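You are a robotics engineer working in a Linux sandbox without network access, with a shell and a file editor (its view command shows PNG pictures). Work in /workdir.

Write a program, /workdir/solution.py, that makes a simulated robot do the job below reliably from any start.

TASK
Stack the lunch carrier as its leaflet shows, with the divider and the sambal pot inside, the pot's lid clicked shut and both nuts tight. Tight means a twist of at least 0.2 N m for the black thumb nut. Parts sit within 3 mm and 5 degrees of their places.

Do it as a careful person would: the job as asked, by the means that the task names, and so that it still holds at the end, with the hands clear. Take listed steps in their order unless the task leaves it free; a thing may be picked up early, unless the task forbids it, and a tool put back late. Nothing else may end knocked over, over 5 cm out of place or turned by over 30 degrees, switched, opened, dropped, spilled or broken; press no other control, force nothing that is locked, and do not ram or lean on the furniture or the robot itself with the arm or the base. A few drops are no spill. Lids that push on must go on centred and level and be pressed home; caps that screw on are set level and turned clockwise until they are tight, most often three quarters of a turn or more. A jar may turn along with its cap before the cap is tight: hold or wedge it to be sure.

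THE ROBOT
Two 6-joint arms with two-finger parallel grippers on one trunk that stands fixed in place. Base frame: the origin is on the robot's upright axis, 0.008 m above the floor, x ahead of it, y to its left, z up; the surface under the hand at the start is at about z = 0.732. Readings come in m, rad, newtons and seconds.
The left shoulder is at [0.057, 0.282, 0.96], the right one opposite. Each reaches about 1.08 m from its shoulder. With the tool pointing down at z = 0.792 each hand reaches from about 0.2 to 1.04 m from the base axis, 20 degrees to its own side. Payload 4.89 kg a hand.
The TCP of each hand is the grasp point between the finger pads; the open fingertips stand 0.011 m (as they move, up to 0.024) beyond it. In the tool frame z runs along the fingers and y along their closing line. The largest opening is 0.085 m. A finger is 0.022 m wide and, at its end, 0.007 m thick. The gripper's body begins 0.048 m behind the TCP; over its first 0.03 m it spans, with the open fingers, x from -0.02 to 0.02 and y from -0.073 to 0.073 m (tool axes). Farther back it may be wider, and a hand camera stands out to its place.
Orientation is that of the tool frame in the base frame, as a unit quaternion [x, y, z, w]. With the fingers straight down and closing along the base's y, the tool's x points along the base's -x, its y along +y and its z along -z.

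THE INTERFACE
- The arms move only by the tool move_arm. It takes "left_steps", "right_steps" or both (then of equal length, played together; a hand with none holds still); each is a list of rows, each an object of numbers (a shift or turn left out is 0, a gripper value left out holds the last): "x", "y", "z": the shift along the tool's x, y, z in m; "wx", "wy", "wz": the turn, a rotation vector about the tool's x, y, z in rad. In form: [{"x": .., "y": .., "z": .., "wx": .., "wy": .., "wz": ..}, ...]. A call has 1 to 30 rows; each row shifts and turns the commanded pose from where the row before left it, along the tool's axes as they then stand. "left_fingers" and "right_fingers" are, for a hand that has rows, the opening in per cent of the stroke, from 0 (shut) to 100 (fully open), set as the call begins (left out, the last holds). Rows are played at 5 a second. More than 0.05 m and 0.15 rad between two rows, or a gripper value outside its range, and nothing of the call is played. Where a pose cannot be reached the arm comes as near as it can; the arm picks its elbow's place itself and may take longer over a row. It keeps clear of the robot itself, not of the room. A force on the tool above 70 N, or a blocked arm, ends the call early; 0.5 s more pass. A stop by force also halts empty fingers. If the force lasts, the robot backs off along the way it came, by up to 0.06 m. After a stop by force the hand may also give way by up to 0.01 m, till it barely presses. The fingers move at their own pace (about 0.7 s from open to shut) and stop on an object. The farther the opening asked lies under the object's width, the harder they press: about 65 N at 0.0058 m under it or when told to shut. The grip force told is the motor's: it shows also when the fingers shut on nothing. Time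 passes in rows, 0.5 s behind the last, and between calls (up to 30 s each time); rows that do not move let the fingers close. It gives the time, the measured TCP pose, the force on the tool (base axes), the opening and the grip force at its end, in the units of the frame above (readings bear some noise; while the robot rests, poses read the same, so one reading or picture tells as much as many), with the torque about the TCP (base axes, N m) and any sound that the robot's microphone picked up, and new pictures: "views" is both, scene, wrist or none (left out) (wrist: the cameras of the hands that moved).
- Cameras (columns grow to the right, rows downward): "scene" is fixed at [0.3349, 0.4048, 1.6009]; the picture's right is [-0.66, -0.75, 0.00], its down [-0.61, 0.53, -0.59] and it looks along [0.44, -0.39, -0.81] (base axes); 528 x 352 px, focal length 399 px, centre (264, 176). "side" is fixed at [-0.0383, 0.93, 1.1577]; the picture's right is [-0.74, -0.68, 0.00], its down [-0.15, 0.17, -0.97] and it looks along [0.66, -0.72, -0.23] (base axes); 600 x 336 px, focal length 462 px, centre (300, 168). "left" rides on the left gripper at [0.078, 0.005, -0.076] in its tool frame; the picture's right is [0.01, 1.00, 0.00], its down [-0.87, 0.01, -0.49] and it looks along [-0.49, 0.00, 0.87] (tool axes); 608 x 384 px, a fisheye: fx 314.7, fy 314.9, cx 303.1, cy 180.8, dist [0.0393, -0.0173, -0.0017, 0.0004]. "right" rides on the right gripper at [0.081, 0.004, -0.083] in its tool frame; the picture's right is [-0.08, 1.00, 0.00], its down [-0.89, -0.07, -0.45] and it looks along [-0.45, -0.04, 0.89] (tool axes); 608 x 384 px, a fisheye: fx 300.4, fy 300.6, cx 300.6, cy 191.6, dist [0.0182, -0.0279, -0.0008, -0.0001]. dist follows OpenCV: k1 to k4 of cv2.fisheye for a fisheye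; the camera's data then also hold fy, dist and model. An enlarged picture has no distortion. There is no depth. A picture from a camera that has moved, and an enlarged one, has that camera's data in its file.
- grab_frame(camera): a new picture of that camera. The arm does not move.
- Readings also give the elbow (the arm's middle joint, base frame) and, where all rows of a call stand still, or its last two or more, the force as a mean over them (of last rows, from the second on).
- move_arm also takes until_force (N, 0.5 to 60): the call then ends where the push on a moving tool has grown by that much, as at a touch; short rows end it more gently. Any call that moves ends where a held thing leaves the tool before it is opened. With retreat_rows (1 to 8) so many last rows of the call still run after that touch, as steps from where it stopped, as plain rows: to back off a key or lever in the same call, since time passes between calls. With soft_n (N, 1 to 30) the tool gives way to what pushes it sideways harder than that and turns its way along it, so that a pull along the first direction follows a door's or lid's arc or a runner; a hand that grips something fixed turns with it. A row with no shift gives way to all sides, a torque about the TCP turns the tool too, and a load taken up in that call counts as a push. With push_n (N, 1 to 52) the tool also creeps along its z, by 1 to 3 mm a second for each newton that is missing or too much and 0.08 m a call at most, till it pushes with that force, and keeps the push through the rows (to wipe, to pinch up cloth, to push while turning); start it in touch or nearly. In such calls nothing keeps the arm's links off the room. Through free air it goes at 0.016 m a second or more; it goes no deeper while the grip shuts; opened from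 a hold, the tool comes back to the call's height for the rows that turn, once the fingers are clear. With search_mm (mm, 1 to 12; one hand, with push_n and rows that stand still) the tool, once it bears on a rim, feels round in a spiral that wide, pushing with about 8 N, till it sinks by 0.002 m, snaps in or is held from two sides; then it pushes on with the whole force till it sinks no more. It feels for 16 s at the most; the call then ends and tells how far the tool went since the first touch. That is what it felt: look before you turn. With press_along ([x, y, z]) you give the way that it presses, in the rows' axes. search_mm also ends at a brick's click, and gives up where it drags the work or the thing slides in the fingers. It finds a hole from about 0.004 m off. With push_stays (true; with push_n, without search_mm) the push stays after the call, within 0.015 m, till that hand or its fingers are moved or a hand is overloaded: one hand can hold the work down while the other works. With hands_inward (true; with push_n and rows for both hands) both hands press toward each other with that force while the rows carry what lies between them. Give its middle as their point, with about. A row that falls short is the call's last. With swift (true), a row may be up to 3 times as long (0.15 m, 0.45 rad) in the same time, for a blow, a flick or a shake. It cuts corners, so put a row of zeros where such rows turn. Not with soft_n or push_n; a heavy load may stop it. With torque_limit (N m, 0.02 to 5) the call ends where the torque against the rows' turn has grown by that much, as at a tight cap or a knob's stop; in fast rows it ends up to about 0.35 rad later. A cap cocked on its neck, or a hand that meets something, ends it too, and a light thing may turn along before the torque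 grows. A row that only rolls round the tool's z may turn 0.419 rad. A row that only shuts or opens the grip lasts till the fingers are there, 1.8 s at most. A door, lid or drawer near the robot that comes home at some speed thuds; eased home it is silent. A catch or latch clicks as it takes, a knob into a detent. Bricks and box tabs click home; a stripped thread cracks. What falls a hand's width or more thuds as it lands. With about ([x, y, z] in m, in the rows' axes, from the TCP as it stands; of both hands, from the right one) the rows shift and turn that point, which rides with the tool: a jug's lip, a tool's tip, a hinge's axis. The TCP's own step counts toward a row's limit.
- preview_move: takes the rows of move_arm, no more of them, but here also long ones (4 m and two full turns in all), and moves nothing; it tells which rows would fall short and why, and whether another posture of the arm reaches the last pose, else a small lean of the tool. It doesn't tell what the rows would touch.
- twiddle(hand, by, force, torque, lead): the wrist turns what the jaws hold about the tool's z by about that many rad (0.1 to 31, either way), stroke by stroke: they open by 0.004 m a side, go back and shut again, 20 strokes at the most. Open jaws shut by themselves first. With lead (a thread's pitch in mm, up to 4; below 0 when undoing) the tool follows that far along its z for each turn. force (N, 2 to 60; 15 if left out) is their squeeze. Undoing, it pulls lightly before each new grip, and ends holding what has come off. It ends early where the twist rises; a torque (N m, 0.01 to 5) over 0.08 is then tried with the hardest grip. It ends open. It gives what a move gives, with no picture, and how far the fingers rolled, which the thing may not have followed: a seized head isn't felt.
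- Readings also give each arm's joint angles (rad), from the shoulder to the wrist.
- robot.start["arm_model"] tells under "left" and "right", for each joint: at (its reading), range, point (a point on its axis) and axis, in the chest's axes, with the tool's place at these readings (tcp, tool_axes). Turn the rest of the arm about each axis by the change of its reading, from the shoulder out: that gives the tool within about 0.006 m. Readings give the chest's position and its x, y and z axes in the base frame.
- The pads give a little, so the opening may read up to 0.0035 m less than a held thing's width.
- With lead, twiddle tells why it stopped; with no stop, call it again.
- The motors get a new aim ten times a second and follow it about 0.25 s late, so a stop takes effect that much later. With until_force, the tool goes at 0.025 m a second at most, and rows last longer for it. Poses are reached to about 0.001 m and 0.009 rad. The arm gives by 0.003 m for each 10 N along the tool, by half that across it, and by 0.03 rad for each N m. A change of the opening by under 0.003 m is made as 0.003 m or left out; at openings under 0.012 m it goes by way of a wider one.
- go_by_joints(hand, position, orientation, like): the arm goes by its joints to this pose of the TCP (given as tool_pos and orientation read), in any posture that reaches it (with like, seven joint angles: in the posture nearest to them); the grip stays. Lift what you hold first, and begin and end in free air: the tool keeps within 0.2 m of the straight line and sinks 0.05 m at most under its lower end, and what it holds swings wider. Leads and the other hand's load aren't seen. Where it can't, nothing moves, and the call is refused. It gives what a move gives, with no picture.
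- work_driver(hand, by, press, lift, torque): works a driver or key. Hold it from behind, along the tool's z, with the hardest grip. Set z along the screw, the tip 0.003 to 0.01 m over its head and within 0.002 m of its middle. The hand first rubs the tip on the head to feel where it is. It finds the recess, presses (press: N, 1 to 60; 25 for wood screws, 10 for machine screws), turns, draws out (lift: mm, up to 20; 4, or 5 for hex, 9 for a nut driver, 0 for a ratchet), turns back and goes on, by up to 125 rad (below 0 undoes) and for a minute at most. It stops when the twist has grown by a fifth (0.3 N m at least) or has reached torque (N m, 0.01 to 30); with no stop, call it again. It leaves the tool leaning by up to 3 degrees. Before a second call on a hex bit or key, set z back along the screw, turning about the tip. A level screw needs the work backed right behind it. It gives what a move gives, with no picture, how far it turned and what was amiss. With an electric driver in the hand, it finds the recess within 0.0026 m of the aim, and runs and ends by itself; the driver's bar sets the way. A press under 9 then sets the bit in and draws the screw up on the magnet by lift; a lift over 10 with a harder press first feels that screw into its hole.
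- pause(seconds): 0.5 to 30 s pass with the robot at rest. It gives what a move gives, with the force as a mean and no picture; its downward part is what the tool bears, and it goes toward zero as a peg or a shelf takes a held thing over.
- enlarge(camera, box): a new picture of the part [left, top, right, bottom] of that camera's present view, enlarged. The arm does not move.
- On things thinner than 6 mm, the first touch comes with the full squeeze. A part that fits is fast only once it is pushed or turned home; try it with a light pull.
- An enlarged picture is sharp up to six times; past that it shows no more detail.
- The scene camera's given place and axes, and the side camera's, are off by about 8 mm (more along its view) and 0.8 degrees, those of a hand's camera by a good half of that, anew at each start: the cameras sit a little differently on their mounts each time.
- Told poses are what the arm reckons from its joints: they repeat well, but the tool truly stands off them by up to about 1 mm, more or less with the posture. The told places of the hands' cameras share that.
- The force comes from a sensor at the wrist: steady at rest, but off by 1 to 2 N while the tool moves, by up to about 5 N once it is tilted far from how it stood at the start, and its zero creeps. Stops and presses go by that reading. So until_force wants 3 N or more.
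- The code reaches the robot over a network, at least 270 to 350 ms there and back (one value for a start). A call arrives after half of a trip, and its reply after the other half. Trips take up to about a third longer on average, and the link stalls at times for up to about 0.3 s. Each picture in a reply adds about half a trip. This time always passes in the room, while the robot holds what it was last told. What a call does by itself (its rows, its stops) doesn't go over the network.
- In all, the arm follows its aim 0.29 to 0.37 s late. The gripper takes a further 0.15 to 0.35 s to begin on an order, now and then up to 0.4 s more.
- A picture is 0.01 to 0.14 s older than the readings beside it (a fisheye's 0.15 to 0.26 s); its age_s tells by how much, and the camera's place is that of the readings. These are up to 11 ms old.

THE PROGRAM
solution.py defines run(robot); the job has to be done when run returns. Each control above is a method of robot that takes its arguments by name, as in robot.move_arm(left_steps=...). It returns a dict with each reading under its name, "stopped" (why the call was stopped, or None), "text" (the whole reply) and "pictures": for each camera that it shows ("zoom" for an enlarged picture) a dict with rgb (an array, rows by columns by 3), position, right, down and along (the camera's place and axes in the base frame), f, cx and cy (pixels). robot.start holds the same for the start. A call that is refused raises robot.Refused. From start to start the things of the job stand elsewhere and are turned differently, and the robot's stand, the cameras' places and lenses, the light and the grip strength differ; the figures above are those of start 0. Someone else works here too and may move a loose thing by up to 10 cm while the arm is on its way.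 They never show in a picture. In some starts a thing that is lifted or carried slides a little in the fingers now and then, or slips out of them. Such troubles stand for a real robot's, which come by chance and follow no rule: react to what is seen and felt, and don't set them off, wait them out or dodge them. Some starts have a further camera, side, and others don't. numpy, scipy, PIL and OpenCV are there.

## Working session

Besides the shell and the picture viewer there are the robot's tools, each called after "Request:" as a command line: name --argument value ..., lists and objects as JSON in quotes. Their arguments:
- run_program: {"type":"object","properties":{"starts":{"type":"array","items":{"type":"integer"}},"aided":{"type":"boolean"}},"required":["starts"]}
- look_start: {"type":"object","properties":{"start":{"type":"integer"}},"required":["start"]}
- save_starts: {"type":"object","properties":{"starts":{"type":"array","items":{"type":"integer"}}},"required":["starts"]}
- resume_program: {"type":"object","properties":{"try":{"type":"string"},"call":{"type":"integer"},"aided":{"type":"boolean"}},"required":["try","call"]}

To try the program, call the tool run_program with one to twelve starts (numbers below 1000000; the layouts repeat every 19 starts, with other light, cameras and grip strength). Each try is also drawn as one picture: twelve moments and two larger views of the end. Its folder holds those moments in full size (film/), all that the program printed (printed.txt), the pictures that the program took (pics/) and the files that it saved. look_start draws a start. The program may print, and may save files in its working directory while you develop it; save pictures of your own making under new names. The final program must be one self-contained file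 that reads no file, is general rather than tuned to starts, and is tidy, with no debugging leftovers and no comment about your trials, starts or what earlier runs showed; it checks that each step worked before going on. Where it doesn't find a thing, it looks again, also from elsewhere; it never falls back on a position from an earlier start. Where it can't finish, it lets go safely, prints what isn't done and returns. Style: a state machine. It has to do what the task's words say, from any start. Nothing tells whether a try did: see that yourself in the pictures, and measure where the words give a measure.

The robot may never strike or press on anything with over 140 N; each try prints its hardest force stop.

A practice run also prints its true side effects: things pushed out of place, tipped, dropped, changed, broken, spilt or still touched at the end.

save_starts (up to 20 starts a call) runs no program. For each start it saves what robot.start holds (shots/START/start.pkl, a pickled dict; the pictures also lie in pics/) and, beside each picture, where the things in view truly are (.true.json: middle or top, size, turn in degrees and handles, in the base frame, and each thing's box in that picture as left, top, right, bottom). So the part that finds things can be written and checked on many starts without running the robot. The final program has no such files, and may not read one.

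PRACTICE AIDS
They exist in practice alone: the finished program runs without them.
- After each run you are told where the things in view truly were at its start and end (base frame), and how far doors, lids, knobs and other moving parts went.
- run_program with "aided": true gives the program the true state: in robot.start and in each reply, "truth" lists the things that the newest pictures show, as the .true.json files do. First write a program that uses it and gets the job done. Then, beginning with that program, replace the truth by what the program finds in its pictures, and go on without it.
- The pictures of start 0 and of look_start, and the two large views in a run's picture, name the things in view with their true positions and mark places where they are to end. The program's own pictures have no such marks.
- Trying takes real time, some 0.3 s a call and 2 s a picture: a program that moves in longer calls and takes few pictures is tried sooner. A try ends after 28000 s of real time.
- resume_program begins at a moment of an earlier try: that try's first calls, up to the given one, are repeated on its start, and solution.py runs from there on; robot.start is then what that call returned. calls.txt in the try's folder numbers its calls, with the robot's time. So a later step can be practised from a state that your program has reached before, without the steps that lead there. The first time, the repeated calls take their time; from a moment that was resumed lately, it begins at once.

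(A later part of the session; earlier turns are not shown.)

```bash
cd /workdir && cat src/00*.py src/10*.py src/20*.py src/22*.py 2>/dev/null
```

```text
"""Stacks the lunch carrier as its leaflet shows.

Every part is known as a few simple solids. The hand cameras find a part by its colours and measure it by fitting
those solids to the edges in their pictures: on the table, in the fingers, and in its place on the carrier.
`Job` is the state machine that takes the parts one after the other.
"""
from collections import Counter
from copy import copy
from dataclasses import dataclass, field, replace
from enum import Enum, auto
from functools import cached_property
from itertools import product

import cv2
import numpy as np
from scipy.optimize import least_squares
from scipy.spatial.transform import Rotation

MM = 0.001
X, Y, Z = np.eye(3)


# ---------------------------------------------------------------- geometry

def unit(v):
    v = np.asarray(v, float)
    return v / np.maximum(np.linalg.norm(v, axis=-1, keepdims=True), 1e-12)


def wrap(angle, period=2 * np.pi):
    return (angle + period / 2) % period - period / 2


def frame(position=(0, 0, 0), rotation=np.eye(3)):
    """A pose as a 4 x 4 matrix."""
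    pose = np.eye(4)
    pose[:3, :3] = rotation
    pose[:3, 3] = position
    return pose


def turn(rotvec):
    return frame(rotation=Rotation.from_rotvec(rotvec).as_matrix())


def twist(six):
    """The pose for a shift (first three) and a rotation vector (last three)."""
    return frame(six[:3]) @ turn(six[3:6])


def inverse(pose):
    return frame(-pose[:3, :3].T @ pose[:3, 3], pose[:3, :3].T)


def apply(pose, points):
    return np.asarray(points, float) @ pose[:3, :3].T + pose[:3, 3]


def shifted(pose, by):
    return frame(by) @ pose


def at_height(pose, z):
    return shifted(pose, (z - pose[2, 3]) * Z)


def rotvec_of(pose):
    return Rotation.from_matrix(pose[:3, :3]).as_rotvec()


def yaw_of(pose):
    return np.arctan2(pose[1, 0], pose[0, 0])


def tilt_of(pose):
    return np.arccos(np.clip(pose[2, 2], -1, 1))


def upright(position, yaw=0.0):
    return frame(position) @ turn(yaw * Z)


def gap(a, b):
    """Distance and angle between two poses."""
    return np.linalg.norm(a[:3, 3] - b[:3, 3]), np.linalg.norm(rotvec_of(inverse(a) @ b))


def hand_pose(position, yaw=0.0, lean=0.0):
    """Fingers down; at yaw 0 the camera is on the robot's side, and a lean tips the fingers away from it."""
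    return upright(position, yaw) @ turn((np.pi - lean) * Y)


def hand_yaw(pose):
    return np.arctan2(-pose[0, 1], pose[1, 1])


def between(start, goal, stride):
    """Hand poses from start to goal; the wrist unwinds rather than taking the shorter way round."""
    way = goal[:3, 3] - start[:3, 3]
    spin = (hand_yaw(goal) - hand_yaw(start)) * Z
    lean = rotvec_of(inverse(turn(spin) @ start) @ goal)
    count = 1 + int(max(np.linalg.norm(way) / stride, (abs(spin[2]) + np.linalg.norm(lean)) / 0.145))
    return [frame(start[:3, 3] + share * way, (turn(share * spin) @ start @ turn(share * lean))[:3, :3])
            for share in np.linspace(0, 1, count + 1)]


def circle_of(centre, radius, count=12):
    angles = np.arange(count) * 2 * np.pi / count
    return np.asarray(centre) + radius * np.column_stack([np.cos(angles), np.sin(angles), 0 * angles])


# ---------------------------------------------------------------- pictures

class View:
    """A picture with its camera. `mount` is the measured error of the camera's told place."""

    def __init__(self, picture, mount=np.eye(4)):
        self.rgb = np.ascontiguousarray(picture["rgb"])
        axes = np.column_stack([picture["right"], picture["down"], picture["along"]])
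        self.told = frame(picture["position"], Rotation.from_matrix(axes).as_matrix())
        self.pose = self.told @ mount
        self.focal = np.array([picture["f"], picture.get("fy", picture["f"])])
        self.dist = picture["dist"] if picture.get("model") == "fisheye" else None
        self.centre = np.array([picture["cx"], picture["cy"]]) - (0.0 if self.dist is None else 0.5)
        self.size = np.array(self.rgb.shape[1::-1])
        self.free = np.ones(self.rgb.shape[:2], np.uint8)
        self.screens = []
        self._lab = None
        self.number = picture.get("number")  #DEV

    @property
    def eye(self):
        return self.pose[:3, 3]

    @property
    def lab(self):
        if self._lab is None:
            smooth = cv2.GaussianBlur(self.rgb.astype(np.float32) / 255, (0, 0), 0.7)
            self._lab = cv2.cvtColor(smooth, cv2.COLOR_RGB2Lab)
        return self._lab

    def _bend(self, angle):
        return 1 + sum(k * angle ** (2 * i + 2) for i, k in enumerate(self.dist))

    def project(self, points, pose=None):
        local = apply(inverse(self.pose if pose is None else pose), points)
        if self.dist is None:
            return self.centre + self.focal * local[..., :2] / np.maximum(local[..., 2:], 1e-3)
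        radius = np.maximum(np.linalg.norm(local[..., :2], axis=-1, keepdims=True), 1e-9)
        angle = np.minimum(np.arctan2(radius, local[..., 2:]), 1.45)
        return self.centre + self.focal * local[..., :2] / radius * angle * self._bend(angle)

    def local_rays(self, pixels):
        flat = (np.asarray(pixels, float) - self.centre) / self.focal
        radius = np.maximum(np.linalg.norm(flat, axis=-1, keepdims=True), 1e-9)
        angle = np.arctan(radius)
        if self.dist is not None:
            for _ in range(8):
                angle = np.minimum(radius / self._bend(angle), 1.45)
        return np.concatenate([flat / radius * np.sin(angle), np.cos(angle)], axis=-1)

    def rays(self, pixels):
        return self.local_rays(pixels) @ self.pose[:3, :3].T

    def on_level(self, pixels, z):
        rays = self.rays(pixels)
        return self.eye + rays * (z - self.eye[2]) / rays[..., 2:]

    def shows(self, pixels, margin=3):
        inside = np.all((pixels >= margin) & (pixels <= self.size - 1 - margin), axis=-1)
        whole = np.clip(np.rint(pixels), 0, self.size - 1).astype(int)
        return inside & (self.free[whole[..., 1], whole[..., 0]] > 0)

    def sample(self, pixels, image=None):
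        """Colours (Lab, unless another image is given) at an array of pixels."""
        image = self.lab if image is None else image
        grid = np.asarray(pixels, np.float32).reshape(-1, pixels.shape[-2], 2)
        values = cv2.remap(image, grid, None, cv2.INTER_LINEAR, borderMode=cv2.BORDER_REPLICATE)
        return values.reshape(pixels.shape[:-1] + image.shape[2:])

    def hide(self, corners):
        """Marks as unusable what lies behind the convex body with these corners."""
        pixels = np.clip(self.project(corners), -20000, 20000).astype(np.int32)
        cv2.fillConvexPoly(self.free, cv2.convexHull(pixels), 0)


# ---------------------------------------------------------------- solids (sizes in mm)

class Solid:
    """A piece of a part. Its edges are rows of point, tangent and weight."""

    def __init__(self, at=(0, 0, 0), rotvec=(0, 0, 0), spacing=3.0):
        self.pose = frame(at) @ turn(rotvec)
        self.back = inverse(self.pose)
        self.spacing = spacing

    def line(self, start, end, weight):
        start, end = np.asarray(start, float), np.asarray(end, float)
        count = max(1, round(np.linalg.norm(end - start) / self.spacing))
        share = (np.arange(count)[:, None] + 0.5) / count
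        return np.hstack([start + share * (end - start), np.tile([*unit(end - start), weight], (count, 1))])

    def edges(self, eye):
        rows = np.vstack([np.zeros((0, 7))] + self.own_edges(apply(self.back, eye)))
        rows = rows[rows[:, 6] > 0]
        return np.hstack([apply(self.pose, rows[:, :3]), rows[:, 3:6] @ self.pose[:3, :3].T, rows[:, 6:]])

    def covers(self, points, eye):
        points = apply(self.back, points)
        return self.own_covers(points, unit(apply(self.back, eye) - points))

    def corners(self):
        return apply(self.pose, self.own_corners())

    def cloud(self):
        return apply(self.pose, self.own_cloud())

    def moved(self, by):
        solid = copy(self)
        solid.pose = shifted(self.pose, by)
        solid.back = inverse(solid.pose)
        return solid


class Turned(Solid):
    """A body of revolution; its profile is rows of radius, height and the weight of that circle."""

    def __init__(self, profile, flank=1.0, **placing):
        super().__init__(**placing)
        self.profile, self.flank = np.array(profile, float), flank
        self.circles = [self.circle(*row) for row in self.profile if row[0] > 0]

    def circle(self, radius, z, weight):
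        count = max(12, 4 * round(np.pi * radius / 2 / self.spacing))
        angle = (np.arange(count) + 0.5) * 2 * np.pi / count
        cos, sin, one = np.cos(angle), np.sin(angle), np.ones(count)
        return np.column_stack([radius * cos, radius * sin, z * one, -sin, cos, 0 * one, weight * one])

    def own_edges(self, eye):
        rows = list(self.circles)
        away, bearing = np.hypot(eye[0], eye[1]), np.arctan2(eye[1], eye[0])
        for (r0, z0, _), (r1, z1, _) in zip(self.profile, self.profile[1:]):
            if r0 == r1 and z1 - z0 > 4 and away > 1.3 * r0:
                for angle in bearing + np.array([-1, 1]) * np.arccos(r0 / away):
                    foot = [r0 * np.cos(angle), r0 * np.sin(angle)]
                    rows.append(self.line(foot + [z0], foot + [z1], self.flank))
        return rows

    def own_covers(self, points, rays):
        hit = np.zeros(len(points), bool)
        for (r0, z0, _), (r1, z1, _) in zip(self.profile, self.profile[1:]):
            if z0 == z1:
                way = (z0 - points[:, 2]) / (rays[:, 2] + 1e-12)
                radius = np.linalg.norm(points[:, :2] + way[:, None] * rays[:, :2], axis=1)
                hit |= (way > 0.2) & ((radius - r0) * (radius - r1) <= 0)
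                continue
            slope = (r1 - r0) / (z1 - z0)
            here, growth = r0 + slope * (points[:, 2] - z0), slope * rays[:, 2]
            a = np.sum(rays[:, :2] ** 2, axis=1) - growth ** 2 + 1e-12
            b = np.sum(rays[:, :2] * points[:, :2], axis=1) - here * growth
            root = b ** 2 - a * (np.sum(points[:, :2] ** 2, axis=1) - here ** 2)
            for sign in (-1, 1):
                way = (sign * np.sqrt(np.abs(root)) - b) / a
                z = points[:, 2] + way * rays[:, 2]
                hit |= (root > 0) & (way > 0.2) & ((z - z0) * (z - z1) <= 0)
        return hit

    def own_corners(self):
        radius, heights = self.profile[:, 0].max(), self.profile[:, 1]
        return np.vstack([circle_of(z * Z, radius, 16) for z in (heights.min(), heights.max())])

    def own_cloud(self):
        outline = self.profile[:, :2]
        rings = [np.linspace(a, b, 2 + int(np.linalg.norm(b - a) / 8))[1:] for a, b in zip(outline, outline[1:])]
        return np.vstack([circle_of(z * Z, radius, 6 + int(radius)) for radius, z in np.vstack([outline[:1]] + rings)])


class Block(Solid):
    """A box; its edges are its own twelve, or the lines (start, end, weight) that are given."""

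    def __init__(self, low, high, weight=1.0, lines=None, **placing):
        super().__init__(**placing)
        self.low, self.high = np.minimum(low, high), np.maximum(low, high)
        if lines is None:
            corners = self.own_corners()
            lines = [(a, b, weight) for i, a in enumerate(corners) for b in corners[:i] if np.sum(a != b) == 1]
        self.lines = [self.line(*line) for line in lines]

    def own_edges(self, eye):
        return self.lines

    def own_covers(self, points, rays):
        ways = (np.array([self.low, self.high])[:, None] - points) / (rays + 1e-12)
        return ways.max(axis=0).min(axis=1) > np.maximum(ways.min(axis=0).max(axis=1), 0) + 0.2

    def distances(self, points):
        points = apply(self.back, points)
        return np.linalg.norm(np.maximum(np.maximum(self.low - points, points - self.high), 0), axis=1)

    def own_corners(self):
        return np.array([np.where([i & 1, i & 2, i & 4], self.high, self.low) for i in range(8)], float)

    def own_cloud(self):
        axes = [np.linspace(low, high, 2 + int((high - low) / 7)) for low, high in zip(self.low, self.high)]
        return np.stack(np.meshgrid(*axes), axis=-1).reshape(-1, 3)


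class Body:
    """Solids at a pose, and the factor by which they are larger than their drawn sizes."""

    def __init__(self, solids, pose, scale=1.0):
        self.solids, self.pose, self.scale = solids, pose, scale
        self.match = 0.0

    @property
    def position(self):
        return self.pose[:3, 3]

    def point(self, local):
        return apply(self.pose, np.asarray(local, float) * MM * self.scale)

    def local(self, points):
        return apply(inverse(self.pose), points) / (MM * self.scale)

    def corners(self):
        return self.point(np.vstack([solid.corners() for solid in self.solids]))

    def cloud(self):
        return self.point(np.vstack([solid.cloud() for solid in self.solids]))

    def at(self, pose):
        return Body(self.solids, pose, self.scale)

    def covers(self, points, eye):
        points, eye = self.local(points), self.local(eye)
        return np.any([solid.covers(points, eye) for solid in self.solids], axis=0)

    def outline(self, view):
        """The edges that a view can see: points in space, their pixels, normals in the picture and weights."""
        rows = np.vstack([solid.edges(self.local(view.eye)) for solid in self.solids])
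        points = self.point(rows[:, :3])
        pixels = view.project(points)
        seen = view.shows(pixels)
        for body in [self] + view.screens:
            seen &= ~body.covers(points, view.eye)
        along = unit(view.project(self.point(rows[:, :3] + 0.1 * rows[:, 3:6])) - pixels)
        return points[seen], pixels[seen], (along[:, ::-1] * [1, -1])[seen], rows[seen, 6]


# ---------------------------------------------------------------- fitting solids to pictures

def edge_marks(view, pixels, normals, reach, keep=5):
    """The strongest colour edges within `reach` pixels along each normal: their offsets and strengths."""
    step = max(0.75, reach / 22)
    offsets = np.arange(-np.ceil(reach / step) - 2, np.ceil(reach / step) + 3) * step
    line = pixels[:, None] + offsets[:, None] * normals[:, None]
    along = (normals[:, ::-1] * [1, -1])[:, None]
    colours = np.mean([view.sample(line + k * along) for k in (-2.4, -1.2, 0, 1.2, 2.4)], axis=0)
    change = np.linalg.norm(colours[:, 2:] - colours[:, :-2], axis=2) / (0.4 + colours[:, 1:-1, 0] / 80)
    left, middle, right = change[:, :-2], change[:, 1:-1], change[:, 2:]
    peak = np.where((middle > left) & (middle >= right) & view.shows(line[:, 2:-2], 1), middle, 0)
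    place = offsets[2:-2] + step * np.clip((right - left) / (2 * (2 * middle - left - right) + 1e-9), -0.5, 0.5)
    best = np.argsort(-peak, axis=1)[:, :keep]
    peak = np.maximum(np.take_along_axis(peak, best, 1) - 1.0, 0)
    return np.take_along_axis(place, best, 1), peak / (peak + 4.0)


def edge_equations(body, views, reach):
    """Per edge point: how it moves with the pose, the scale and each view's drift, and the edges near it (m)."""
    slopes, offsets, strengths, weights, grain = [], [], [], [], []
    for index, view in enumerate(views):
        points, pixels, normals, weight = body.outline(view)
        if len(points) < 8:
            continue
        push = np.column_stack([np.sum((view.project(points + 1e-4 * axis) - pixels) * normals, axis=1) / 1e-4
                                for axis in body.pose[:3, :3].T])
        pixel = 1 / np.linalg.norm(push, axis=1)
        push, lever = unit(push), apply(inverse(body.pose), points)
        drift = np.zeros((len(points), 2 * len(views)))
        drift[:, 2 * index:2 * index + 2] = normals
        offset, strength = edge_marks(view, pixels, normals, max(reach / np.median(pixel), 3))
        slopes.append(np.column_stack([push, np.cross(lever, push), np.sum(lever * push, axis=1), drift]))
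        offsets.append(offset * pixel[:, None])
        strengths.append(strength)
        weights.append(weight)
        grain.append(pixel)
    return [np.concatenate(rows) for rows in (slopes, offsets, strengths, weights, grain)] if slopes else None


def fit(guess, views, spread, reach=4 * MM, drift=0.15 * MM):
    """The body near `guess` whose edges lie best on those in the views.

    `spread` tells how far it may be expected to shift, turn (its own axes) and grow; `match` of the result is
    the share of its edges that were found."""
    body = guess.at(guess.pose)
    stiffness = 1 / (np.r_[spread, np.full(2 * len(views), drift)] + 1e-7) ** 2
    state = np.zeros(len(stiffness))
    for width in np.geomspace(reach, 0.7 * MM, 4):
        equations = edge_equations(body, views, width + 0.5 * MM)
        if equations is None:
            body.match = 0.0
            break
        slopes, offsets, strengths, weights, grain = equations
        finest = np.maximum(0.5 * grain, 0.15 * MM)
        move = np.r_[np.zeros(7), state[7:]]
        state[7:] = 0
        for share in (0.7, 0.6, 0.5, 0.4, 0.33, 0.27, 0.22):
            blur = np.maximum(share * width, finest)
            pull = strengths * np.exp(-0.5 * ((offsets - (slopes @ move)[:, None]) / blur[:, None]) ** 2)
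            total = pull.sum(axis=1) + 1e-9
            trust = weights * total / (total + 0.3) / (2 * blur) ** 2
            move = np.linalg.solve((slopes.T * trust) @ slopes + np.diag(stiffness),
                                   (slopes.T * trust) @ (np.sum(pull * offsets, axis=1) / total) - stiffness * state)
        state += move
        body.pose, body.scale = body.pose @ twist(move), body.scale * (1 + move[6])
        near = np.exp(-0.5 * ((offsets - (slopes @ move)[:, None]) / (1.5 * finest[:, None])) ** 2)
        body.match = np.average(np.max(near * np.minimum(2 * strengths, 1), axis=1), weights=weights)
    return body


def leeway(shift, rise, tilt, yaw, growth=0.0):
    """A `spread` for fit: shift and rise in mm, tilt and yaw in rad."""
    return np.array([shift * MM, shift * MM, rise * MM, tilt, tilt, yaw, growth])


def best_of(bodies):
    return max(bodies, key=lambda body: body.match)


def polish(body, views, spread, hop=1.3 * MM):
    """Fits from several places close by, since parallel edges can be taken for each other."""
    hops = [np.zeros(3)] + [sign * hop * axis for axis in (X, Y, 1.5 * Z) for sign in (-1, 1)]
    return best_of(fit(body.at(body.pose @ frame(by)), views, spread, 1.15 * hop, 0.25 * MM)
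                   for by in hops if np.all(np.abs(by) <= 2 * spread[:3]))


def screened(views, bodies):
    """The same views, knowing that these bodies stand in the way."""
    copies = [copy(view) for view in views]
    for view in copies:
        view.screens = view.screens + list(bodies)
    return copies


# ---------------------------------------------------------------- the gripper's shape (tool axes)

FULL_OPENING = 0.0855


def fingertip(opening):
    """How far the fingertips stand beyond the TCP at this opening."""
    return np.sqrt(0.05715 ** 2 - (opening / 2 - 0.0055) ** 2) - 0.0324


def wrist_of(pose):
    return apply(pose, -0.242 * Z)


def open_pads():
    """The pads of the open gripper, with the edges that its own camera sees."""
    tip, solids = fingertip(FULL_OPENING) / MM, []
    heel = tip - 37.5
    for side in (-1, 1):
        face, seam, back = side * (FULL_OPENING / 2 / MM + np.array([0, 1.37, 6.6]))
        lines = [((x, y, heel + 1), (x, y, tip - 6), 1) for x, y in ((11, seam), (11, back), (-11, face))]
        lines += [((-6, face, tip), (6, face, tip), 2), ((11, seam, heel), (11, back, heel), 3),
                  ((9.58, seam, tip - 1.42), (9.58, back, tip - 1.42), 3)]
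        solids.append(Block((-11, face, heel), (11, back, tip - 8), lines=lines, spacing=1.0))
    return solids


def finger_blocks(opening):
    tip, face = fingertip(opening) / MM, opening / 2 / MM
    blocks = [Block((-22, -45, -48), (22, 45, -70))]
    for side in (-1, 1):
        blocks += [Block((-11.8, side * (face - 0.6), tip + 0.6), (11.8, side * (face + 8.5), tip - 40)),
                   Block((-10, side * (face + 7), tip - 8), (10, side * (face + 17), tip - 40)),
                   Block((-15, side * (face + 1), tip - 37), (17, side * (face + 26), tip - 50)),
                   Block((-20, side * min(face, 18), tip - 46), (21, side * max(face + 34, 45), -65))]
    return blocks


def hand_blocks(opening, camera):
    """Boxes round the fingers, the knuckles, the wrist, and the camera at this pose with its stalk."""
    return finger_blocks(opening) + [
        Block((-20, -73, -48), (20, 73, -115)), Block((-40, -42, -70), (40, 42, -240)),
        Block((-17, -17, 3), (17, 17, -32), at=camera[:3, 3] / MM, rotvec=rotvec_of(camera)),
        Block((38, -14, -85), (80, 14, -135))]


def hide_gripper(view, tool, opening):
    """Marks the parts of a picture that the camera's own gripper covers."""
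    for block in finger_blocks(opening):
        view.hide(apply(tool, block.corners() * MM))
```

```bash
cd /workdir && cat src/30*.py
```

```text
# ---------------------------------------------------------------- the parts (mm, origin under the middle)

ROD_X, ROD_TOP, BASE_HEIGHT, TIN_HEIGHT, FOOT, FLOOR, PLATE = 75.05, 184.0, 55.0, 58.0, 5.0, 8.0, 3.0
SLOT_FLOOR = 4.2
STOREY = TIN_HEIGHT - FOOT
LID_TOP = BASE_HEIGHT + 2 * STOREY + PLATE
PITCH = 1.0
SNUG = 0.13                             # N m: the twist of a nut that has come down on the handle
TIGHT = {0.7: 1, 0.42: 5, 0.25: 36}     # twists (N m), and after how many nudges that bear them a nut is tight
POT_HEIGHT, POT_SHOULDER, CAP_HEIGHT, NUT_HEIGHT, DIVIDER_HEIGHT, GRIP_Z = 31.0, 24.0, 12.0, 15.0, 42.8, 45.8

# Colour measures as weights of log red, green and blue; their differences ignore exposure and colour cast.
DARK, PALE, REDDISH, GREENISH, WHITISH = (-1, 0, 0), (-1, 0, 1), (1, -1, 0), (-1, 1, 0), (-0.7, 0, 1)


@dataclass(eq=False)
class Part:
    """What a part looks like and how it can be held."""
    name: str
    core: list                                  # its solids, but for the ears
    cues: list                                  # colour measure, a clear difference, pairs of points (more, less)
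    ears: list = field(default_factory=list)    # the solids that show how a round core is turned
    oblong: bool = False
    hues: tuple = None                          # the range of its enamel's hue
    faintest: float = 0.4                       # the least fit of its cues that is worth a closer look
    doubt: float = 2.5                          # by how much its height may be misjudged when it is in its place
    holds: list = field(default_factory=list)   # middle of the grip, the hand's yaw, and a cost
    width: float = 0.0                          # between the pads
    squeezes: tuple = (np.inf,)                 # by how much the opening asked may lie under that, gentlest first
    depth: float = 0.0                          # how far the fingertips go past the middle of the grip

    @property
    def solids(self):
        return self.core + self.ears

    @property
    def height(self):
        return max(solid.corners()[:, 2].max() for solid in self.core)

    @property
    def is_round(self):
        return not (self.oblong or self.ears)


def bowl(height, foot):
    under = [(0, 0, 0)] + ([(58.5, 0, 0.3), (58.5, foot, 0)] if foot else [])
    return Turned(under + [(62, foot, 0.3), (62, height - 2.1, 0), (63.45, height - 2.1, 1), (63.45, height, 1),
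                           (59.8, height, 1), (59.8, height - 2.1, 1), (60, height - 2.1, 0), (60, foot + 3, 0),
                           (0, foot + 3, 0)], flank=0.5, spacing=4)


def eyelets(top, bore, radius, neck, root):
    solids, low = [], top - 2.9
    for side in (-1, 1):
        joint = side * (ROD_X - np.sqrt(radius ** 2 - neck ** 2))
        lines = [((side * root, y, z), (joint, y, z), 1) for y in (-neck, neck) for z in (low, top)]
        solids += [Turned([(bore, low, 0.6), (radius, low, 0.6), (radius, top, 1), (bore, top, 1.5), (bore, low, 0)],
                          at=(side * ROD_X, 0, 0), spacing=1.5),
                   Block((side * root, 0.3 - neck, low), (side * (ROD_X - bore - 1), neck - 0.3, top + 0.3),
                         lines=lines, spacing=2)]
    return solids


def ring(more, more_z, less, less_z, count=16):
    """Pairs of points on two circles round the upright axis."""
    return list(zip(circle_of(more_z * Z, more, count), circle_of(less_z * Z, less, count)))


def all_round(z, cost=lambda yaw: 0.0):
    return [(z * Z, yaw, cost(yaw)) for yaw in np.radians(np.arange(0, 360, 15))]


ROD_TIPS = [Turned([(2.95, 166.4, 0), (2.95, ROD_TOP - 1.5, 1), (1.97, ROD_TOP, 1), (0, ROD_TOP, 0)],
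                   at=(side * ROD_X, 0, 0), spacing=1) for side in (-1, 1)]
RODS = ROD_TIPS + [solid for side in (-1, 1) for solid in (
    Turned([(2.95, 27, 0), (2.95, 166.4, 0.3)], at=(side * ROD_X, 0, 0)),
    Block((side * 62, -5.9, 22), (side * 81, 5.9, 27), 0.6))]
POT_SEAT = Turned([(25.5, FLOOR + 0.3, 0.3), (25.5, 15, 0.5), (21.8, 15, 0.5), (21.8, FLOOR + 0.3, 0.3)])
RIM_CUES = [(DARK, 0.3, ring(61.6, 57, 56, 57, 32)), (DARK, 0.15, ring(61.6, 57, 67, 57, 32))]
TIN = dict(cues=RIM_CUES, faintest=0.2, ears=eyelets(43.9, 4.0, 9.5, 6.0, 62.0), width=3.6, depth=11,
           holds=[(apply(turn(yaw * Z), (0, side * 61.4, 47)), yaw, abs(np.sin(yaw))) for side in (-1, 1)
                  for yaw in np.radians([0, 15, -15, 30, -30, 180, 195, 165, 210, 150])])

GREEN_TIN = Part("green tin", [bowl(BASE_HEIGHT, 0)], RIM_CUES, ears=RODS, hues=(100, 180), faintest=0.2)
YELLOW_TIN = Part("yellow tin", [bowl(TIN_HEIGHT, FOOT), POT_SEAT], hues=(54, 100), **TIN)
RED_TIN = Part("red tin", [bowl(TIN_HEIGHT, FOOT)], hues=(0, 54), **TIN)
DIVIDER = Part(
    "divider",
    [Block((-1.55, -57.9, 0), (1.55, 57.9, DIVIDER_HEIGHT), spacing=2)],
    [(PALE, 0.8, [((0, y, 40), (x, y, 40)) for x in (-40, 40) for y in range(-50, 51, 25)]),
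     (PALE, 0.8, [((0, side * 52, z), (0, side * 65, z)) for side in (-1, 1) for z in (6, 22, 40)]),
     ((0, -1, 1), 0.3, [((0, y, z), (0, np.sign(y) * 70, z)) for y in (-40, -15, 15, 40) for z in (22, 40)])],
    oblong=True, doubt=4.5, width=3.1, depth=9,
    holds=[((0, y, 33.8), side * np.pi / 2, abs(y) / 200) for y in (0, -15, 15, -30, 30) for side in (-1, 1)])
POT = Part(
    "sambal pot",
    [Turned([(0, 0, 0), (19.5, 0, 0), (21, 1.5, 1), (21, POT_SHOULDER, 1), (18.55, POT_SHOULDER, 0.3), (18.55, 30, 1),
             (17.6, POT_HEIGHT, 0.5), (15.9, POT_HEIGHT, 1), (15.9, 28.1, 1), (0, 28.1, 0)], spacing=2)],
    [(PALE, 0.4, ring(18, 29, 9, 29) + ring(18, 29, 13, 29)), (WHITISH, 0.25, ring(18, 29, 32, 15)),
     (REDDISH, 0.2, ring(4, 29, 18, 29))],
    holds=all_round(18), width=42, squeezes=(1.3, 1.7, 2.1), depth=6.5)
ORANGE_LID = Part(
    "orange lid",
    [Turned([(0, 0, 0), (22.45, 0, 1), (22.45, 10.45, 1), (20.95, CAP_HEIGHT, 1), (0, CAP_HEIGHT, 0)], spacing=1.5)],
    [((1, 0, 0), 0.08, ring(18, 11, 28, 6) + ring(19, 6, 25, 6)), ((2, -1, 0), 0.15, ring(8, 11, 29, 6)),
     ((1, -0.75, 0), 0.06, ring(18, 11, 27, 6) + ring(13, 11, 34, 6))],
    holds=all_round(7.5), width=44.9, squeezes=(3.2, 4.2), depth=4.5)
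GREEN_LID = Part(
    "green lid",
    [Turned([(0, 0, 0), (58.5, 0, 0.1), (58.5, FOOT, 0), (63.4, FOOT, 1), (63.4, 6.9, 1), (62.6, 7.7, 0), (0, 7.7, 0)],
            spacing=4),
     Turned([(10.5, 8, 1), (10.5, 24.55, 0.5), (9.1, 26, 1), (0, 26, 0)], spacing=1.5)],
    [(GREENISH, 0.3, ring(58, 7, 69, 7, 24) + ring(40, 7, 72, 7)), (DARK, 0.5, ring(5, 22, 70, 7)),
     ((0, -1, 0), 0.5, ring(5, 22, 25, 7))],
    ears=eyelets(8.0, 3.75, 9.5, 6.2, 63.4), holds=all_round(18, lambda yaw: 0.25 * abs(np.cos(yaw))), width=21, depth=7)
HANDLE = Part(
    "handle",
    eyelets(PLATE, 3.7, 11.5, 10.9, 35.8) + [
        Block((-33, -10.7, 0), (-35.8, 10.7, 55), spacing=1.2), Block((33, -10.7, 0), (35.8, 10.7, 55), spacing=1.2),
        Turned([(8.7, -32.9, 1), (8.7, 32.9, 1)], at=(0, 0, GRIP_Z), rotvec=np.pi / 2 * Y)],
    [(PALE, 0.25, [((side * x, y * 7, 3), (side * x, y * 16, 3)) for x in (50, 60, 69, 78) for y in (-1, 1)]
      + [((side * 83, 0, 3), (side * 92, 0, 3))] * 2) for side in (-1, 1)]
    + [((0.5, -1, -0.5), 0.4, [((x, 0, 48), (x, y, 48)) for x in range(-26, 27, 13) for y in (-17, 17)])],
    oblong=True, holds=[(GRIP_Z * Z, yaw, 0.0) for yaw in (0, np.pi)], width=17.4, depth=12)
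NUT = Part(
    "thumb nut",
    [Turned([(0, 0, 0), (9, 0, 0.2), (9, 5, 0), (13.6, 5, 1), (13.6, 13.4, 1), (12.2, NUT_HEIGHT, 1),
             (0, NUT_HEIGHT, 0)], spacing=1.5), Turned([(3.2, NUT_HEIGHT, 1.5)], spacing=0.5)],
    [(DARK, 0.6, ring(8, 14, 24, 8) + ring(10, 8, 19, 8)), (PALE, 0.25, ring(8, 14, 26, 8)),
     (REDDISH, 0.08, ring(25, 8, 8, 14))],
    holds=all_round(10.5), width=26.8, depth=6)
LARGE_FIRST = [YELLOW_TIN, RED_TIN, GREEN_LID, HANDLE, DIVIDER, POT, ORANGE_LID, NUT]


@dataclass(eq=False)
class Step:
    """One picture of the leaflet."""
    part: Part
    hand: str
    seat: np.ndarray        # where the part belongs, from under the middle of the green tin
    entry: float            # the height over its seat at which it meets what takes it
    host: list              # the solids that take it
    proud: float = 0.0      # how far over its seat it may rest until it is pressed or screwed home
    action: str = "fit"     # or, for a nut that is on its rod already, "start" or "tighten"
    raised: float = 0.0     # how far over its seat the part was seen after this step

    @property
    def place(self):
        return tuple(self.seat)

    @cached_property
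    def solids(self):
        return [solid.moved(self.seat) for solid in self.part.solids]


def leaflet():
    """The steps in their order. One nut is started before the other is tightened, lest that one lever the lid up."""
    first, second, third = (BASE_HEIGHT - FOOT + index * STOREY for index in range(3))
    yellow = Step(YELLOW_TIN, "left", first * Z, ROD_TOP - 41 - first, GREEN_TIN.solids)
    pot = Step(POT, "right", (first + FLOOR) * Z, 7, yellow.solids)
    nuts = [Step(NUT, "right", tip.pose[:3, 3] + (LID_TOP + PLATE) * Z, ROD_TOP - LID_TOP - PLATE, [tip], 8)
            for tip in ROD_TIPS]
    return [Step(DIVIDER, "right", SLOT_FLOOR * Z, BASE_HEIGHT - SLOT_FLOOR, GREEN_TIN.solids), yellow, pot,
            Step(ORANGE_LID, "right", pot.seat + POT_SHOULDER * Z, POT_HEIGHT - POT_SHOULDER, pot.solids, 2),
            Step(RED_TIN, "left", second * Z, ROD_TOP - 41 - second, GREEN_TIN.solids),
            Step(GREEN_LID, "right", third * Z, ROD_TOP - FOOT - third, RODS),
            Step(HANDLE, "right", LID_TOP * Z, ROD_TOP - LID_TOP, RODS, 2),
            *nuts, replace(nuts[1], action="start"), *(replace(nut, action="tighten") for nut in nuts)]
```

```bash
cd /workdir && cat src/25*.py src/35*.py src/40*.py
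```

```text
# ---------------------------------------------------------------- camera calibration

class Level:
    """A regular grid on a horizontal plane; a view sampled on it looks as if taken from straight above."""

    def __init__(self, low, high, z, step):
        self.low, self.z, self.step = np.asarray(low, float)[:2], z, step
        xs, ys = np.meshgrid(np.arange(low[0], high[0], step), np.arange(low[1], high[1], step))
        self.points = np.dstack([xs, ys, np.full_like(xs, z)])

    def place(self, cells):
        cells = np.asarray(cells, float)
        return np.concatenate([self.low + cells * self.step, np.full(cells.shape[:-1] + (1,), self.z)], axis=-1)

    def picture(self, view, image=None):
        pixels = view.project(self.points)
        return view.sample(pixels, image), view.shows(pixels)


def cross_rays(eye_a, rays_a, eye_b, rays_b):
    """Where pairs of rays come closest, and the angle by which they miss each other."""
    normal = np.cross(rays_a, rays_b)
    square = np.maximum(np.sum(normal ** 2, axis=-1), 1e-9)
    base = eye_b - eye_a
    along_a = np.sum(np.cross(base, rays_b) * normal, axis=-1) / square
    along_b = np.sum(np.cross(base, rays_a) * normal, axis=-1) / square
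    lever = np.sum(np.cross(base, rays_a) ** 2 + np.cross(base, rays_b) ** 2, axis=-1)
    miss = np.sum(base * normal, axis=-1) / np.sqrt(lever + 1e-12)
    return (eye_a + rays_a * along_a[..., None] + eye_b + rays_b * along_b[..., None]) / 2, miss


def match_spots(views, level):
    """Spots seen in two views each: the views' indices and the rays in camera axes."""
    sift = cv2.SIFT_create(2500, contrastThreshold=0.012, enable_precise_upscale=True)
    found = []
    for view in views:
        grey, valid = level.picture(view, cv2.cvtColor(view.rgb, cv2.COLOR_RGB2GRAY))
        spots = sift.detect(grey, cv2.erode(valid.astype(np.uint8), np.ones((9, 9))))
        spots = [cv2.KeyPoint(*at, size, 0) for at, size in {(s.pt, s.size) for s in spots if s.size < 14}]
        spots, marks = sift.compute(grey, spots)
        places = level.place(np.reshape([s.pt for s in spots], (-1, 2)))
        found.append((view.local_rays(view.project(places)), marks))
    rows = [np.zeros((0, 8))]
    for a, (rays_a, marks_a) in enumerate(found):
        for b, (rays_b, marks_b) in enumerate(found[:a]):
            if min(len(rays_a), len(rays_b)) < 2:
                continue
            pairs = cv2.BFMatcher().knnMatch(marks_a, marks_b, k=2)
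            rows += [[a, b, *rays_a[best.queryIdx], *rays_b[best.trainIdx]]
                     for best, second in pairs if best.distance < 0.72 * second.distance]
    rows = np.vstack(rows)
    return rows[:, 0].astype(int), rows[:, 1].astype(int), rows[:, 2:5], rows[:, 5:8]


def triangulate(poses, matches):
    a, b, rays_a, rays_b = matches
    return cross_rays(poses[a, :3, 3], np.einsum("nij,nj->ni", poses[a, :3, :3], rays_a),
                      poses[b, :3, 3], np.einsum("nij,nj->ni", poses[b, :3, :3], rays_b))


def solve_mount(told, matches, mount_of, expected):
    """The mount, out of those that `mount_of` gives, for which the rays to each spot meet."""
    def misses(error):
        return triangulate(told @ mount_of(error), matches)[1]

    error = np.zeros(len(expected))
    for tolerance in (0.02, 0.01, 0.005, 0.002, 0.001, 0.0006, 0.0006):
        weight = 1000 / (1 + (misses(error) / (2 * tolerance)) ** 2)
        error = least_squares(lambda e: np.r_[weight * misses(e), e / expected], error, x_scale=expected).x
    return mount_of(error), np.sum(np.abs(misses(error)) < 0.001)


def calibrate(views, level, pad_view, tool):
    """The error of a hand camera's told place, or None if the pictures don't tell it.

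    Its turn comes from spots seen in several views, its shift from where it sees the pads of its own gripper."""
    told = np.array([view.told for view in views])
    matches = match_spots(views, level)
    rough, _ = solve_mount(told, matches, twist, np.array([4 * MM] * 3 + [0.008] * 3))
    pad_view.pose = pad_view.told @ rough
    pads = best_of(fit(Body(open_pads(), tool @ frame(depth * MM * Z)), [pad_view], leeway(2, 3, 0, 0), 2.5 * MM)
                   for depth in range(-20, 21, 2))
    pads = polish(pads, [pad_view], leeway(2, 2, 0, 0))
    seen, true = apply(inverse(pad_view.pose), pads.position), apply(inverse(pad_view.told), tool[:3, 3])
    mount, agreeing = solve_mount(told, matches, lambda e: frame(true) @ turn(e) @ frame(-seen), np.full(3, 0.008))
    log("calibrate", pads.match, agreeing)  #DEV
    return mount if pads.match > 0.7 and agreeing > 60 else None

# ---------------------------------------------------------------- finding parts

def cue_scores(cues, views, low, high, base, scale, yaws, step=2 * MM):
    """How well the cues fit for a part that stands at height `base`, over a grid of places and for each yaw."""
    rim = 54
    shape = np.ceil((np.asarray(high) - low)[1::-1] / step).astype(int)
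    levels = {}
    for z in {point[2] for _, _, pairs in cues for pair in pairs for point in pair}:
        level = Level(np.asarray(low) - rim * step, np.asarray(high) + (rim + 1) * step, base + z * MM * scale, step)
        levels[z] = [level.picture(view, np.log(cv2.GaussianBlur(view.rgb.astype(np.float32), (0, 0), 0.6) + 12))
                     for view in views]
    scores = np.zeros((len(cues), len(yaws), *shape), np.float32)
    for score, (colour, clear, pairs) in zip(scores, cues):
        layers = {z: np.array([np.where(valid, logs @ np.float32(colour) / clear, np.nan) for logs, valid in levels[z]])
                  for z in {point[2] for pair in pairs for point in pair}}
        for index, yaw in enumerate(yaws):
            total, count = np.zeros((2, *shape), np.float32)
            for pair in pairs:
                cells = rim + np.rint(apply(turn(yaw * Z), pair) * MM * scale / step).astype(int)
                more, less = (layers[point[2]][:, j:j + shape[0], i:i + shape[1]]
                              for point, (i, j, _) in zip(pair, cells))
                difference = more - less
                count += np.sum(difference == difference, axis=0, dtype=np.float32)
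                total += np.minimum(np.fmax(difference + 0.5, 0), 1.5).sum(axis=0)
            score[index] = (total - 0.5 * count) / (np.maximum(count, 0.8 * len(pairs)) + 0.05 * len(pairs) * len(views))
    return (scores.mean(axis=0) + scores.min(axis=0)) / 2


def spot(part, views, low, high, bases, scales, count):
    """The likeliest places of a part within a rectangle, best first; `match` is how well its cues fit there."""
    yaws = np.radians(np.arange(0, 180, 5)) if part.oblong else [0.0]
    trials = [(base, scale) for base in bases for scale in scales]
    maps, turns = [], []
    for base, scale in trials:
        scores = cue_scores(part.cues, views, low, high, base, scale, yaws)
        scores = np.array([cv2.GaussianBlur(score, (0, 0), 0.7) for score in scores])
        maps.append(scores.max(axis=0))
        turns.append(scores.argmax(axis=0))
    maps, found = np.array(maps), []
    apart = 10 if part is NUT else 20
    for _ in range(count):
        trial, j, i = np.unravel_index(np.argmax(maps), maps.shape)
        base, scale = trials[trial]
        place = (low[0] + 2 * MM * i, low[1] + 2 * MM * j, base)
        found.append(Body(part.solids, upright(place, yaws[turns[trial][j, i]]), scale))
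        found[-1].match = float(maps[trial, j, i])
        maps[:, max(0, j - apart):j + apart, max(0, i - apart):i + apart] = -1
    return found


def likeness(part, body, views):
    """How well a part's colour cues fit where its edges were found."""
    middle = body.point(0.8 * part.height * Z)
    return spot(part, views, middle[:2] - 6 * MM, middle[:2] + 7 * MM, [body.position[2]], [body.scale], 1)[0].match


def has_colour(part, tin, views):
    """Whether the enamel on a tin's wall has the hue (degrees, in Lab) of that part; true of all but tins."""
    if part.hues is None:
        return True
    angles, heights = np.meshgrid(np.radians(np.arange(0, 360, 3)), np.arange(14, 48, 3))
    points = tin.point(np.column_stack([62.3 * np.cos(angles.ravel()), 62.3 * np.sin(angles.ravel()), heights.ravel()]))
    outward = unit((points - tin.position) * [1, 1, 0])
    total = np.zeros(2)
    for view in views:
        pixels = view.project(points)
        facing = np.sum(outward * unit(view.eye - points), axis=1)
        tint = view.sample(pixels)[:, 1:]
        total += (np.maximum(facing - 0.1, 0) * view.shows(pixels) * np.linalg.norm(tint, axis=1)) @ tint
    return part.hues[0] < np.degrees(np.arctan2(total[1], total[0])) <= part.hues[1]


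def find_yaw(body, ears, views):
    """The turns about its own axis at which a round part's eyelets or rods show best."""
    yaws, scores = np.radians(np.arange(0, 180, 1.5)), []
    for yaw in yaws:
        equations = edge_equations(Body(ears, body.pose @ turn(yaw * Z), body.scale), views, 1.3 * MM)
        if equations is None:
            scores.append(0.0)
            continue
        _, _, strengths, weights, _ = equations
        scores.append(np.sum(strengths.max(axis=1) * weights) / (np.sum(weights) + 30))
    scores = np.array(scores)
    peaks = np.flatnonzero((scores >= np.roll(scores, 1)) & (scores >= np.roll(scores, -1)))
    return yaws[peaks[np.argsort(-scores[peaks])[:6]]]


def locate(part, guess, views, growth=0.0):
    """Measures a part that stands, level or a little tilted, within about a centimetre of the guess."""
    pose, top = guess.pose, frame(part.height * MM * guess.scale * Z)
    rough = leeway(6, 8, 0.25 if part is POT else 0.08, 0.08, growth)
    sight = unit(np.mean([view.eye for view in views], axis=0) - guess.position)
    starts = [shifted(pose, by * MM * sight) for by in (0, -8, 8)]
    starts += [pose @ top @ turn(0.9 * rough[3] * axis) @ inverse(top) for axis in (X, -X, Y, -Y)]
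    body = best_of(fit(Body(part.core, start, guess.scale), views, rough, 7 * MM, 0.3 * MM) for start in starts)
    if part.ears:
        behind = screened(views, [body])
        ears = best_of(fit(Body(part.ears, body.pose @ turn(yaw * Z), body.scale), behind,
                           leeway(0.4, 0.4, 0.004, 0.03), 2 * MM) for yaw in find_yaw(body, part.ears, behind))
        body = Body(part.solids, body.pose @ turn(yaw_of(inverse(body.pose) @ ears.pose) * Z), body.scale)
    body = polish(body, views, leeway(2, 2, 0.05, 0.03, growth))
    level = upright((body.pose @ top)[:3, 3], yaw_of(body.pose)) @ inverse(top)
    level = polish(body.at(level), views, leeway(2, 2, 0, 0.03, growth))
    return level if tilt_of(body.pose) < 0.03 or level.match > body.match - 0.04 else body


def in_fingers(part, before, tool, opening, views):
    """Measures a held part, which may have slid down or swung between the pads since it lay like `before`."""
    if part is DIVIDER:
        return fit(before, views, np.array([0.4 * MM, 0, 0, 0, 0, 0, 0]), 1.2 * MM)
    pads = tool @ frame((fingertip(opening) - part.depth * MM * before.scale) * Z)
    slides = [frame(by * MM * Z) for by in (0, 5, 10)] + [turn(by * Y) for by in (-0.24, -0.12, 0.12, 0.24)]
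    slid = best_of(fit(before.at(pads @ slide @ inverse(pads) @ before.pose), views, leeway(3, 3, 0.06, 0.04))
                   for slide in slides)
    slid = polish(slid, views, leeway(1.5, 1.5, 0.03, 0.02))
    steady = fit(before, views, leeway(0.5, 0.3, 0.008, 0.005), 1.5 * MM)
    return slid if slid.match > steady.match + 0.04 else steady


def flat_in_pads(pose):
    """The pose (tool axes) that the divider takes as the pads close on its faces."""
    face = np.sign(pose[1, 0]) * Y
    up = unit(pose[:3, 2] * [1, 0, 1])
    return frame(pose[:3, 3] * [1, 0, 1], np.column_stack([face, np.cross(up, face), up]))


# ---------------------------------------------------------------- an arm with its gripper and camera

class Setback(Exception):
    """Something didn't go as planned; `state` is where the job takes it up again."""

    def __init__(self, reason, state=None):
        super().__init__(reason)
        self.state = state


def row_between(a, b):
    step = inverse(a) @ b
    return dict(zip(("x", "y", "z", "wx", "wy", "wz"), np.r_[step[:3, 3], rotvec_of(step)].round(8).tolist()))


SIDE_ROOM = {"left": 0.46, "right": 0.34}    # how far out a wrist goes without need; the right one is near a wall


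class Hand:
    def __init__(self, robot, name):
        self.robot, self.name = robot, name
        self.side = 1 if name == "left" else -1
        self.read(robot.start)
        self.lens = robot.start["pictures"][name]
        self.bracket = inverse(self.pose) @ View(self.lens).told
        self.shoulder = np.add(robot.start["chest position"], robot.start["arm_model"][name]["point"][0])
        self.mount = np.eye(4)
        self.load = None    # what it holds, as a body in the tool's axes
        self.heard = ""
        self.unloaded = self.force

    def read(self, reply):
        def reading(key):
            return reply[f"{self.name}_{key}"]

        self.reply = reply
        self.pose = frame(reading("tool_pos"), Rotation.from_quat(reading("orientation")).as_matrix())
        self.opening, self.grasp = max(reading("opening"), 0.0), reading("grasp_force")
        self.force, self.torque = np.array(reading("force")), np.array(reading("wrist_torque"))

    @property
    def held(self):
        return self.load.at(self.pose @ self.load.pose)

    @property
    def grips_something(self):
        return self.opening > 1.2 * MM and self.grasp > 0.8

    @property
    def borne(self):
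        """The force that has come on the tool since it last set out to feel for something."""
        return self.force - self.unloaded

    def blocks(self, opening=None):
        """Boxes round the hand as it is, with its load, or round the bare hand at another opening."""
        blocks = hand_blocks(opening or self.opening, self.bracket)
        if self.load and not opening:
            corners = self.load.corners() / MM
            blocks.append(Block(corners.min(axis=0), corners.max(axis=0), lines=[]))
        return blocks

    def field(self, carrier):
        """The corners of the rectangle in which this hand looks for things."""
        near, far = carrier.position[1] + np.sort([0.54 * self.side, -0.28 * self.side])
        return np.array([0.34, near]), np.array([1.12, far])

    def overhang(self, pose, needed=(0, 0, 0)):
        """How far the wrist stands farther out than both its side room and the point where it is needed."""
        return max(self.side * wrist_of(pose)[1] - max(SIDE_ROOM[self.name], self.side * needed[1]), 0)

    def kept_in(self, pose, needed=(0, 0, 0)):
        return self.drawn_in(shifted(pose, -self.side * self.overhang(pose, needed) * Y))

    def wrist_joints(self, pose):
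        """The places of the wrist's two bends with the tool at this pose, and the axis of the elbow."""
        way = wrist_of(pose) - self.shoulder
        bearing = np.arctan2(way[1], way[0]) + self.side * np.arcsin(min(0.135 / np.hypot(*way[:2]), 1))
        across = np.array([-np.sin(bearing), np.cos(bearing), 0])
        return wrist_of(pose), wrist_of(pose) - 0.1 * unit(np.cross(pose[:3, 2], across)), across

    def spine(self, pose):
        """Points along the middle of the gripper's body and of the wrist."""
        outer, inner, _ = self.wrist_joints(pose)
        return np.vstack([np.linspace(apply(pose, -0.12 * Z), outer, 4), np.linspace(outer, inner, 3)])

    def reaches(self, pose):
        """Whether the upper arm and the forearm span the way to this pose, with the wrist's roll in its range."""
        _, inner, across = self.wrist_joints(pose)
        span = inner - self.shoulder
        return np.linalg.norm(span - across * (span @ across)) < 0.805 and abs(hand_yaw(pose)) < 2.3

    def drawn_in(self, pose):
        """The pose, moved toward the shoulder as far as is needed to reach it."""
        inward = 5 * MM * unit((self.shoulder - pose[:3, 3]) * [1, 1, 0])
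        for _ in range(80):
            if self.reaches(pose):
                break
            pose = shifted(pose, inward)
        return pose

    def play(self, rows, width=None, **options):
        """Plays rows of move_arm; tells why they were cut short, if they were."""
        if width is not None:
            options[f"{self.name}_fingers"] = float(np.clip(100 * width / 0.085, 0, 100))
        for first in range(0, len(rows), 30):
            self.read(self.robot.move_arm(**{f"{self.name}_steps": rows[first:first + 30]}, **options))
            self.heard += self.reply.get("heard") or ""
            if self.reply["stopped"]:
                break
        return self.reply["stopped"]

    def rows(self, legs):
        """The rows that lead through the legs, each a goal and the longest stride toward it."""
        rows, start = [], self.pose
        for goal, stride in legs:
            poses = between(start, goal, stride)
            rows += map(row_between, poses, poses[1:])
            start = goal
        return rows

    def move(self, *goals, stride=None, width=None, rest=2):
        """Goes through free air; the rows of rest at the end let the arm settle."""
        stride = stride or (0.048 if self.load is None else 0.032)
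        rows = [{}] * (width is not None) + self.rows([(goal, stride) for goal in goals]) + [{}] * rest
        stopped = self.play(rows, width)
        if stopped:
            raise Setback(f"the {self.name} arm was {stopped}")

    def feel(self, *legs, force=4.0):
        """Goes slowly until the tool meets something; tells whether it did."""
        self.unloaded = self.force
        return bool(self.play(self.rows(legs), until_force=force))

    def bear_down(self, push):
        """Bears with about this push on what the tool has felt; tells whether it got the push."""
        for attempt in range(6):
            if self.borne[2] > 0.8 * push or attempt and self.borne[2] < 0.2 * push:
                break
            self.move(shifted(self.pose, (self.borne - push * Z) * [0.15, 0.15, 0.4] * MM))
        return self.borne[2] > 0.6 * push

    def swing(self, stroke, angle, width=None, pace=0.41, **options):
        """Sets the fingers, then turns by this angle clockwise round the stroke's axis; tells whether it was stopped."""
        count = int(abs(angle) / (min(pace, 0.14) if stroke.lean else pace)) + 1
        rows = [{}] * (width is not None) + [row_between(stroke.start, stroke.at(angle / count))] * count
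        return bool(self.play(rows, width, **options))

    def twist_about(self, point):
        """The torque that the tool feels about the upright through this point."""
        return self.torque[2] + np.cross(self.pose[:3, 3] - point, self.force)[2]

    def set_fingers(self, width):
        self.play([{}], width)

    def grip(self, width, squeezes):
        """Closes on a thing no harder than is needed to hold it; tells whether it is held."""
        for squeeze in squeezes:
            if squeeze < np.inf:
                self.set_fingers(width + 2.5 * MM)
            self.set_fingers(max(width - squeeze * MM, 0))
            if self.grasp > 2.2:
                break
        return self.grips_something

    def view_from(self, pose, picture=None):
        """The camera's view with the tool at this pose; without a picture, only to tell what it would show."""
        view = View(picture or self.lens, self.mount)
        if picture is None:
            view.pose = pose @ self.bracket @ self.mount
        hide_gripper(view, pose, self.opening)
        view.record = (self.name, pose, self.opening)  #DEV
        return view

    def look(self):
        view = self.view_from(self.pose, self.robot.grab_frame(camera=self.name)["pictures"][self.name])
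        if self.load is not None:
            view.hide(self.held.corners())
        return view

    def enlarged(self, points):
        """An enlarged picture of as many of these points as the camera sees."""
        view = self.view_from(self.pose)
        pixels = view.project(points)
        low = np.clip(pixels.min(axis=0), 0, view.size - 60)
        high = np.clip(pixels.max(axis=0), low + 60, view.size)
        return self.robot.enlarge(camera=self.name, box=[int(edge) for edge in (*low, *high)])["pictures"]["zoom"]

    def zoom(self, points):
        return self.view_from(self.pose, self.enlarged(points))
```

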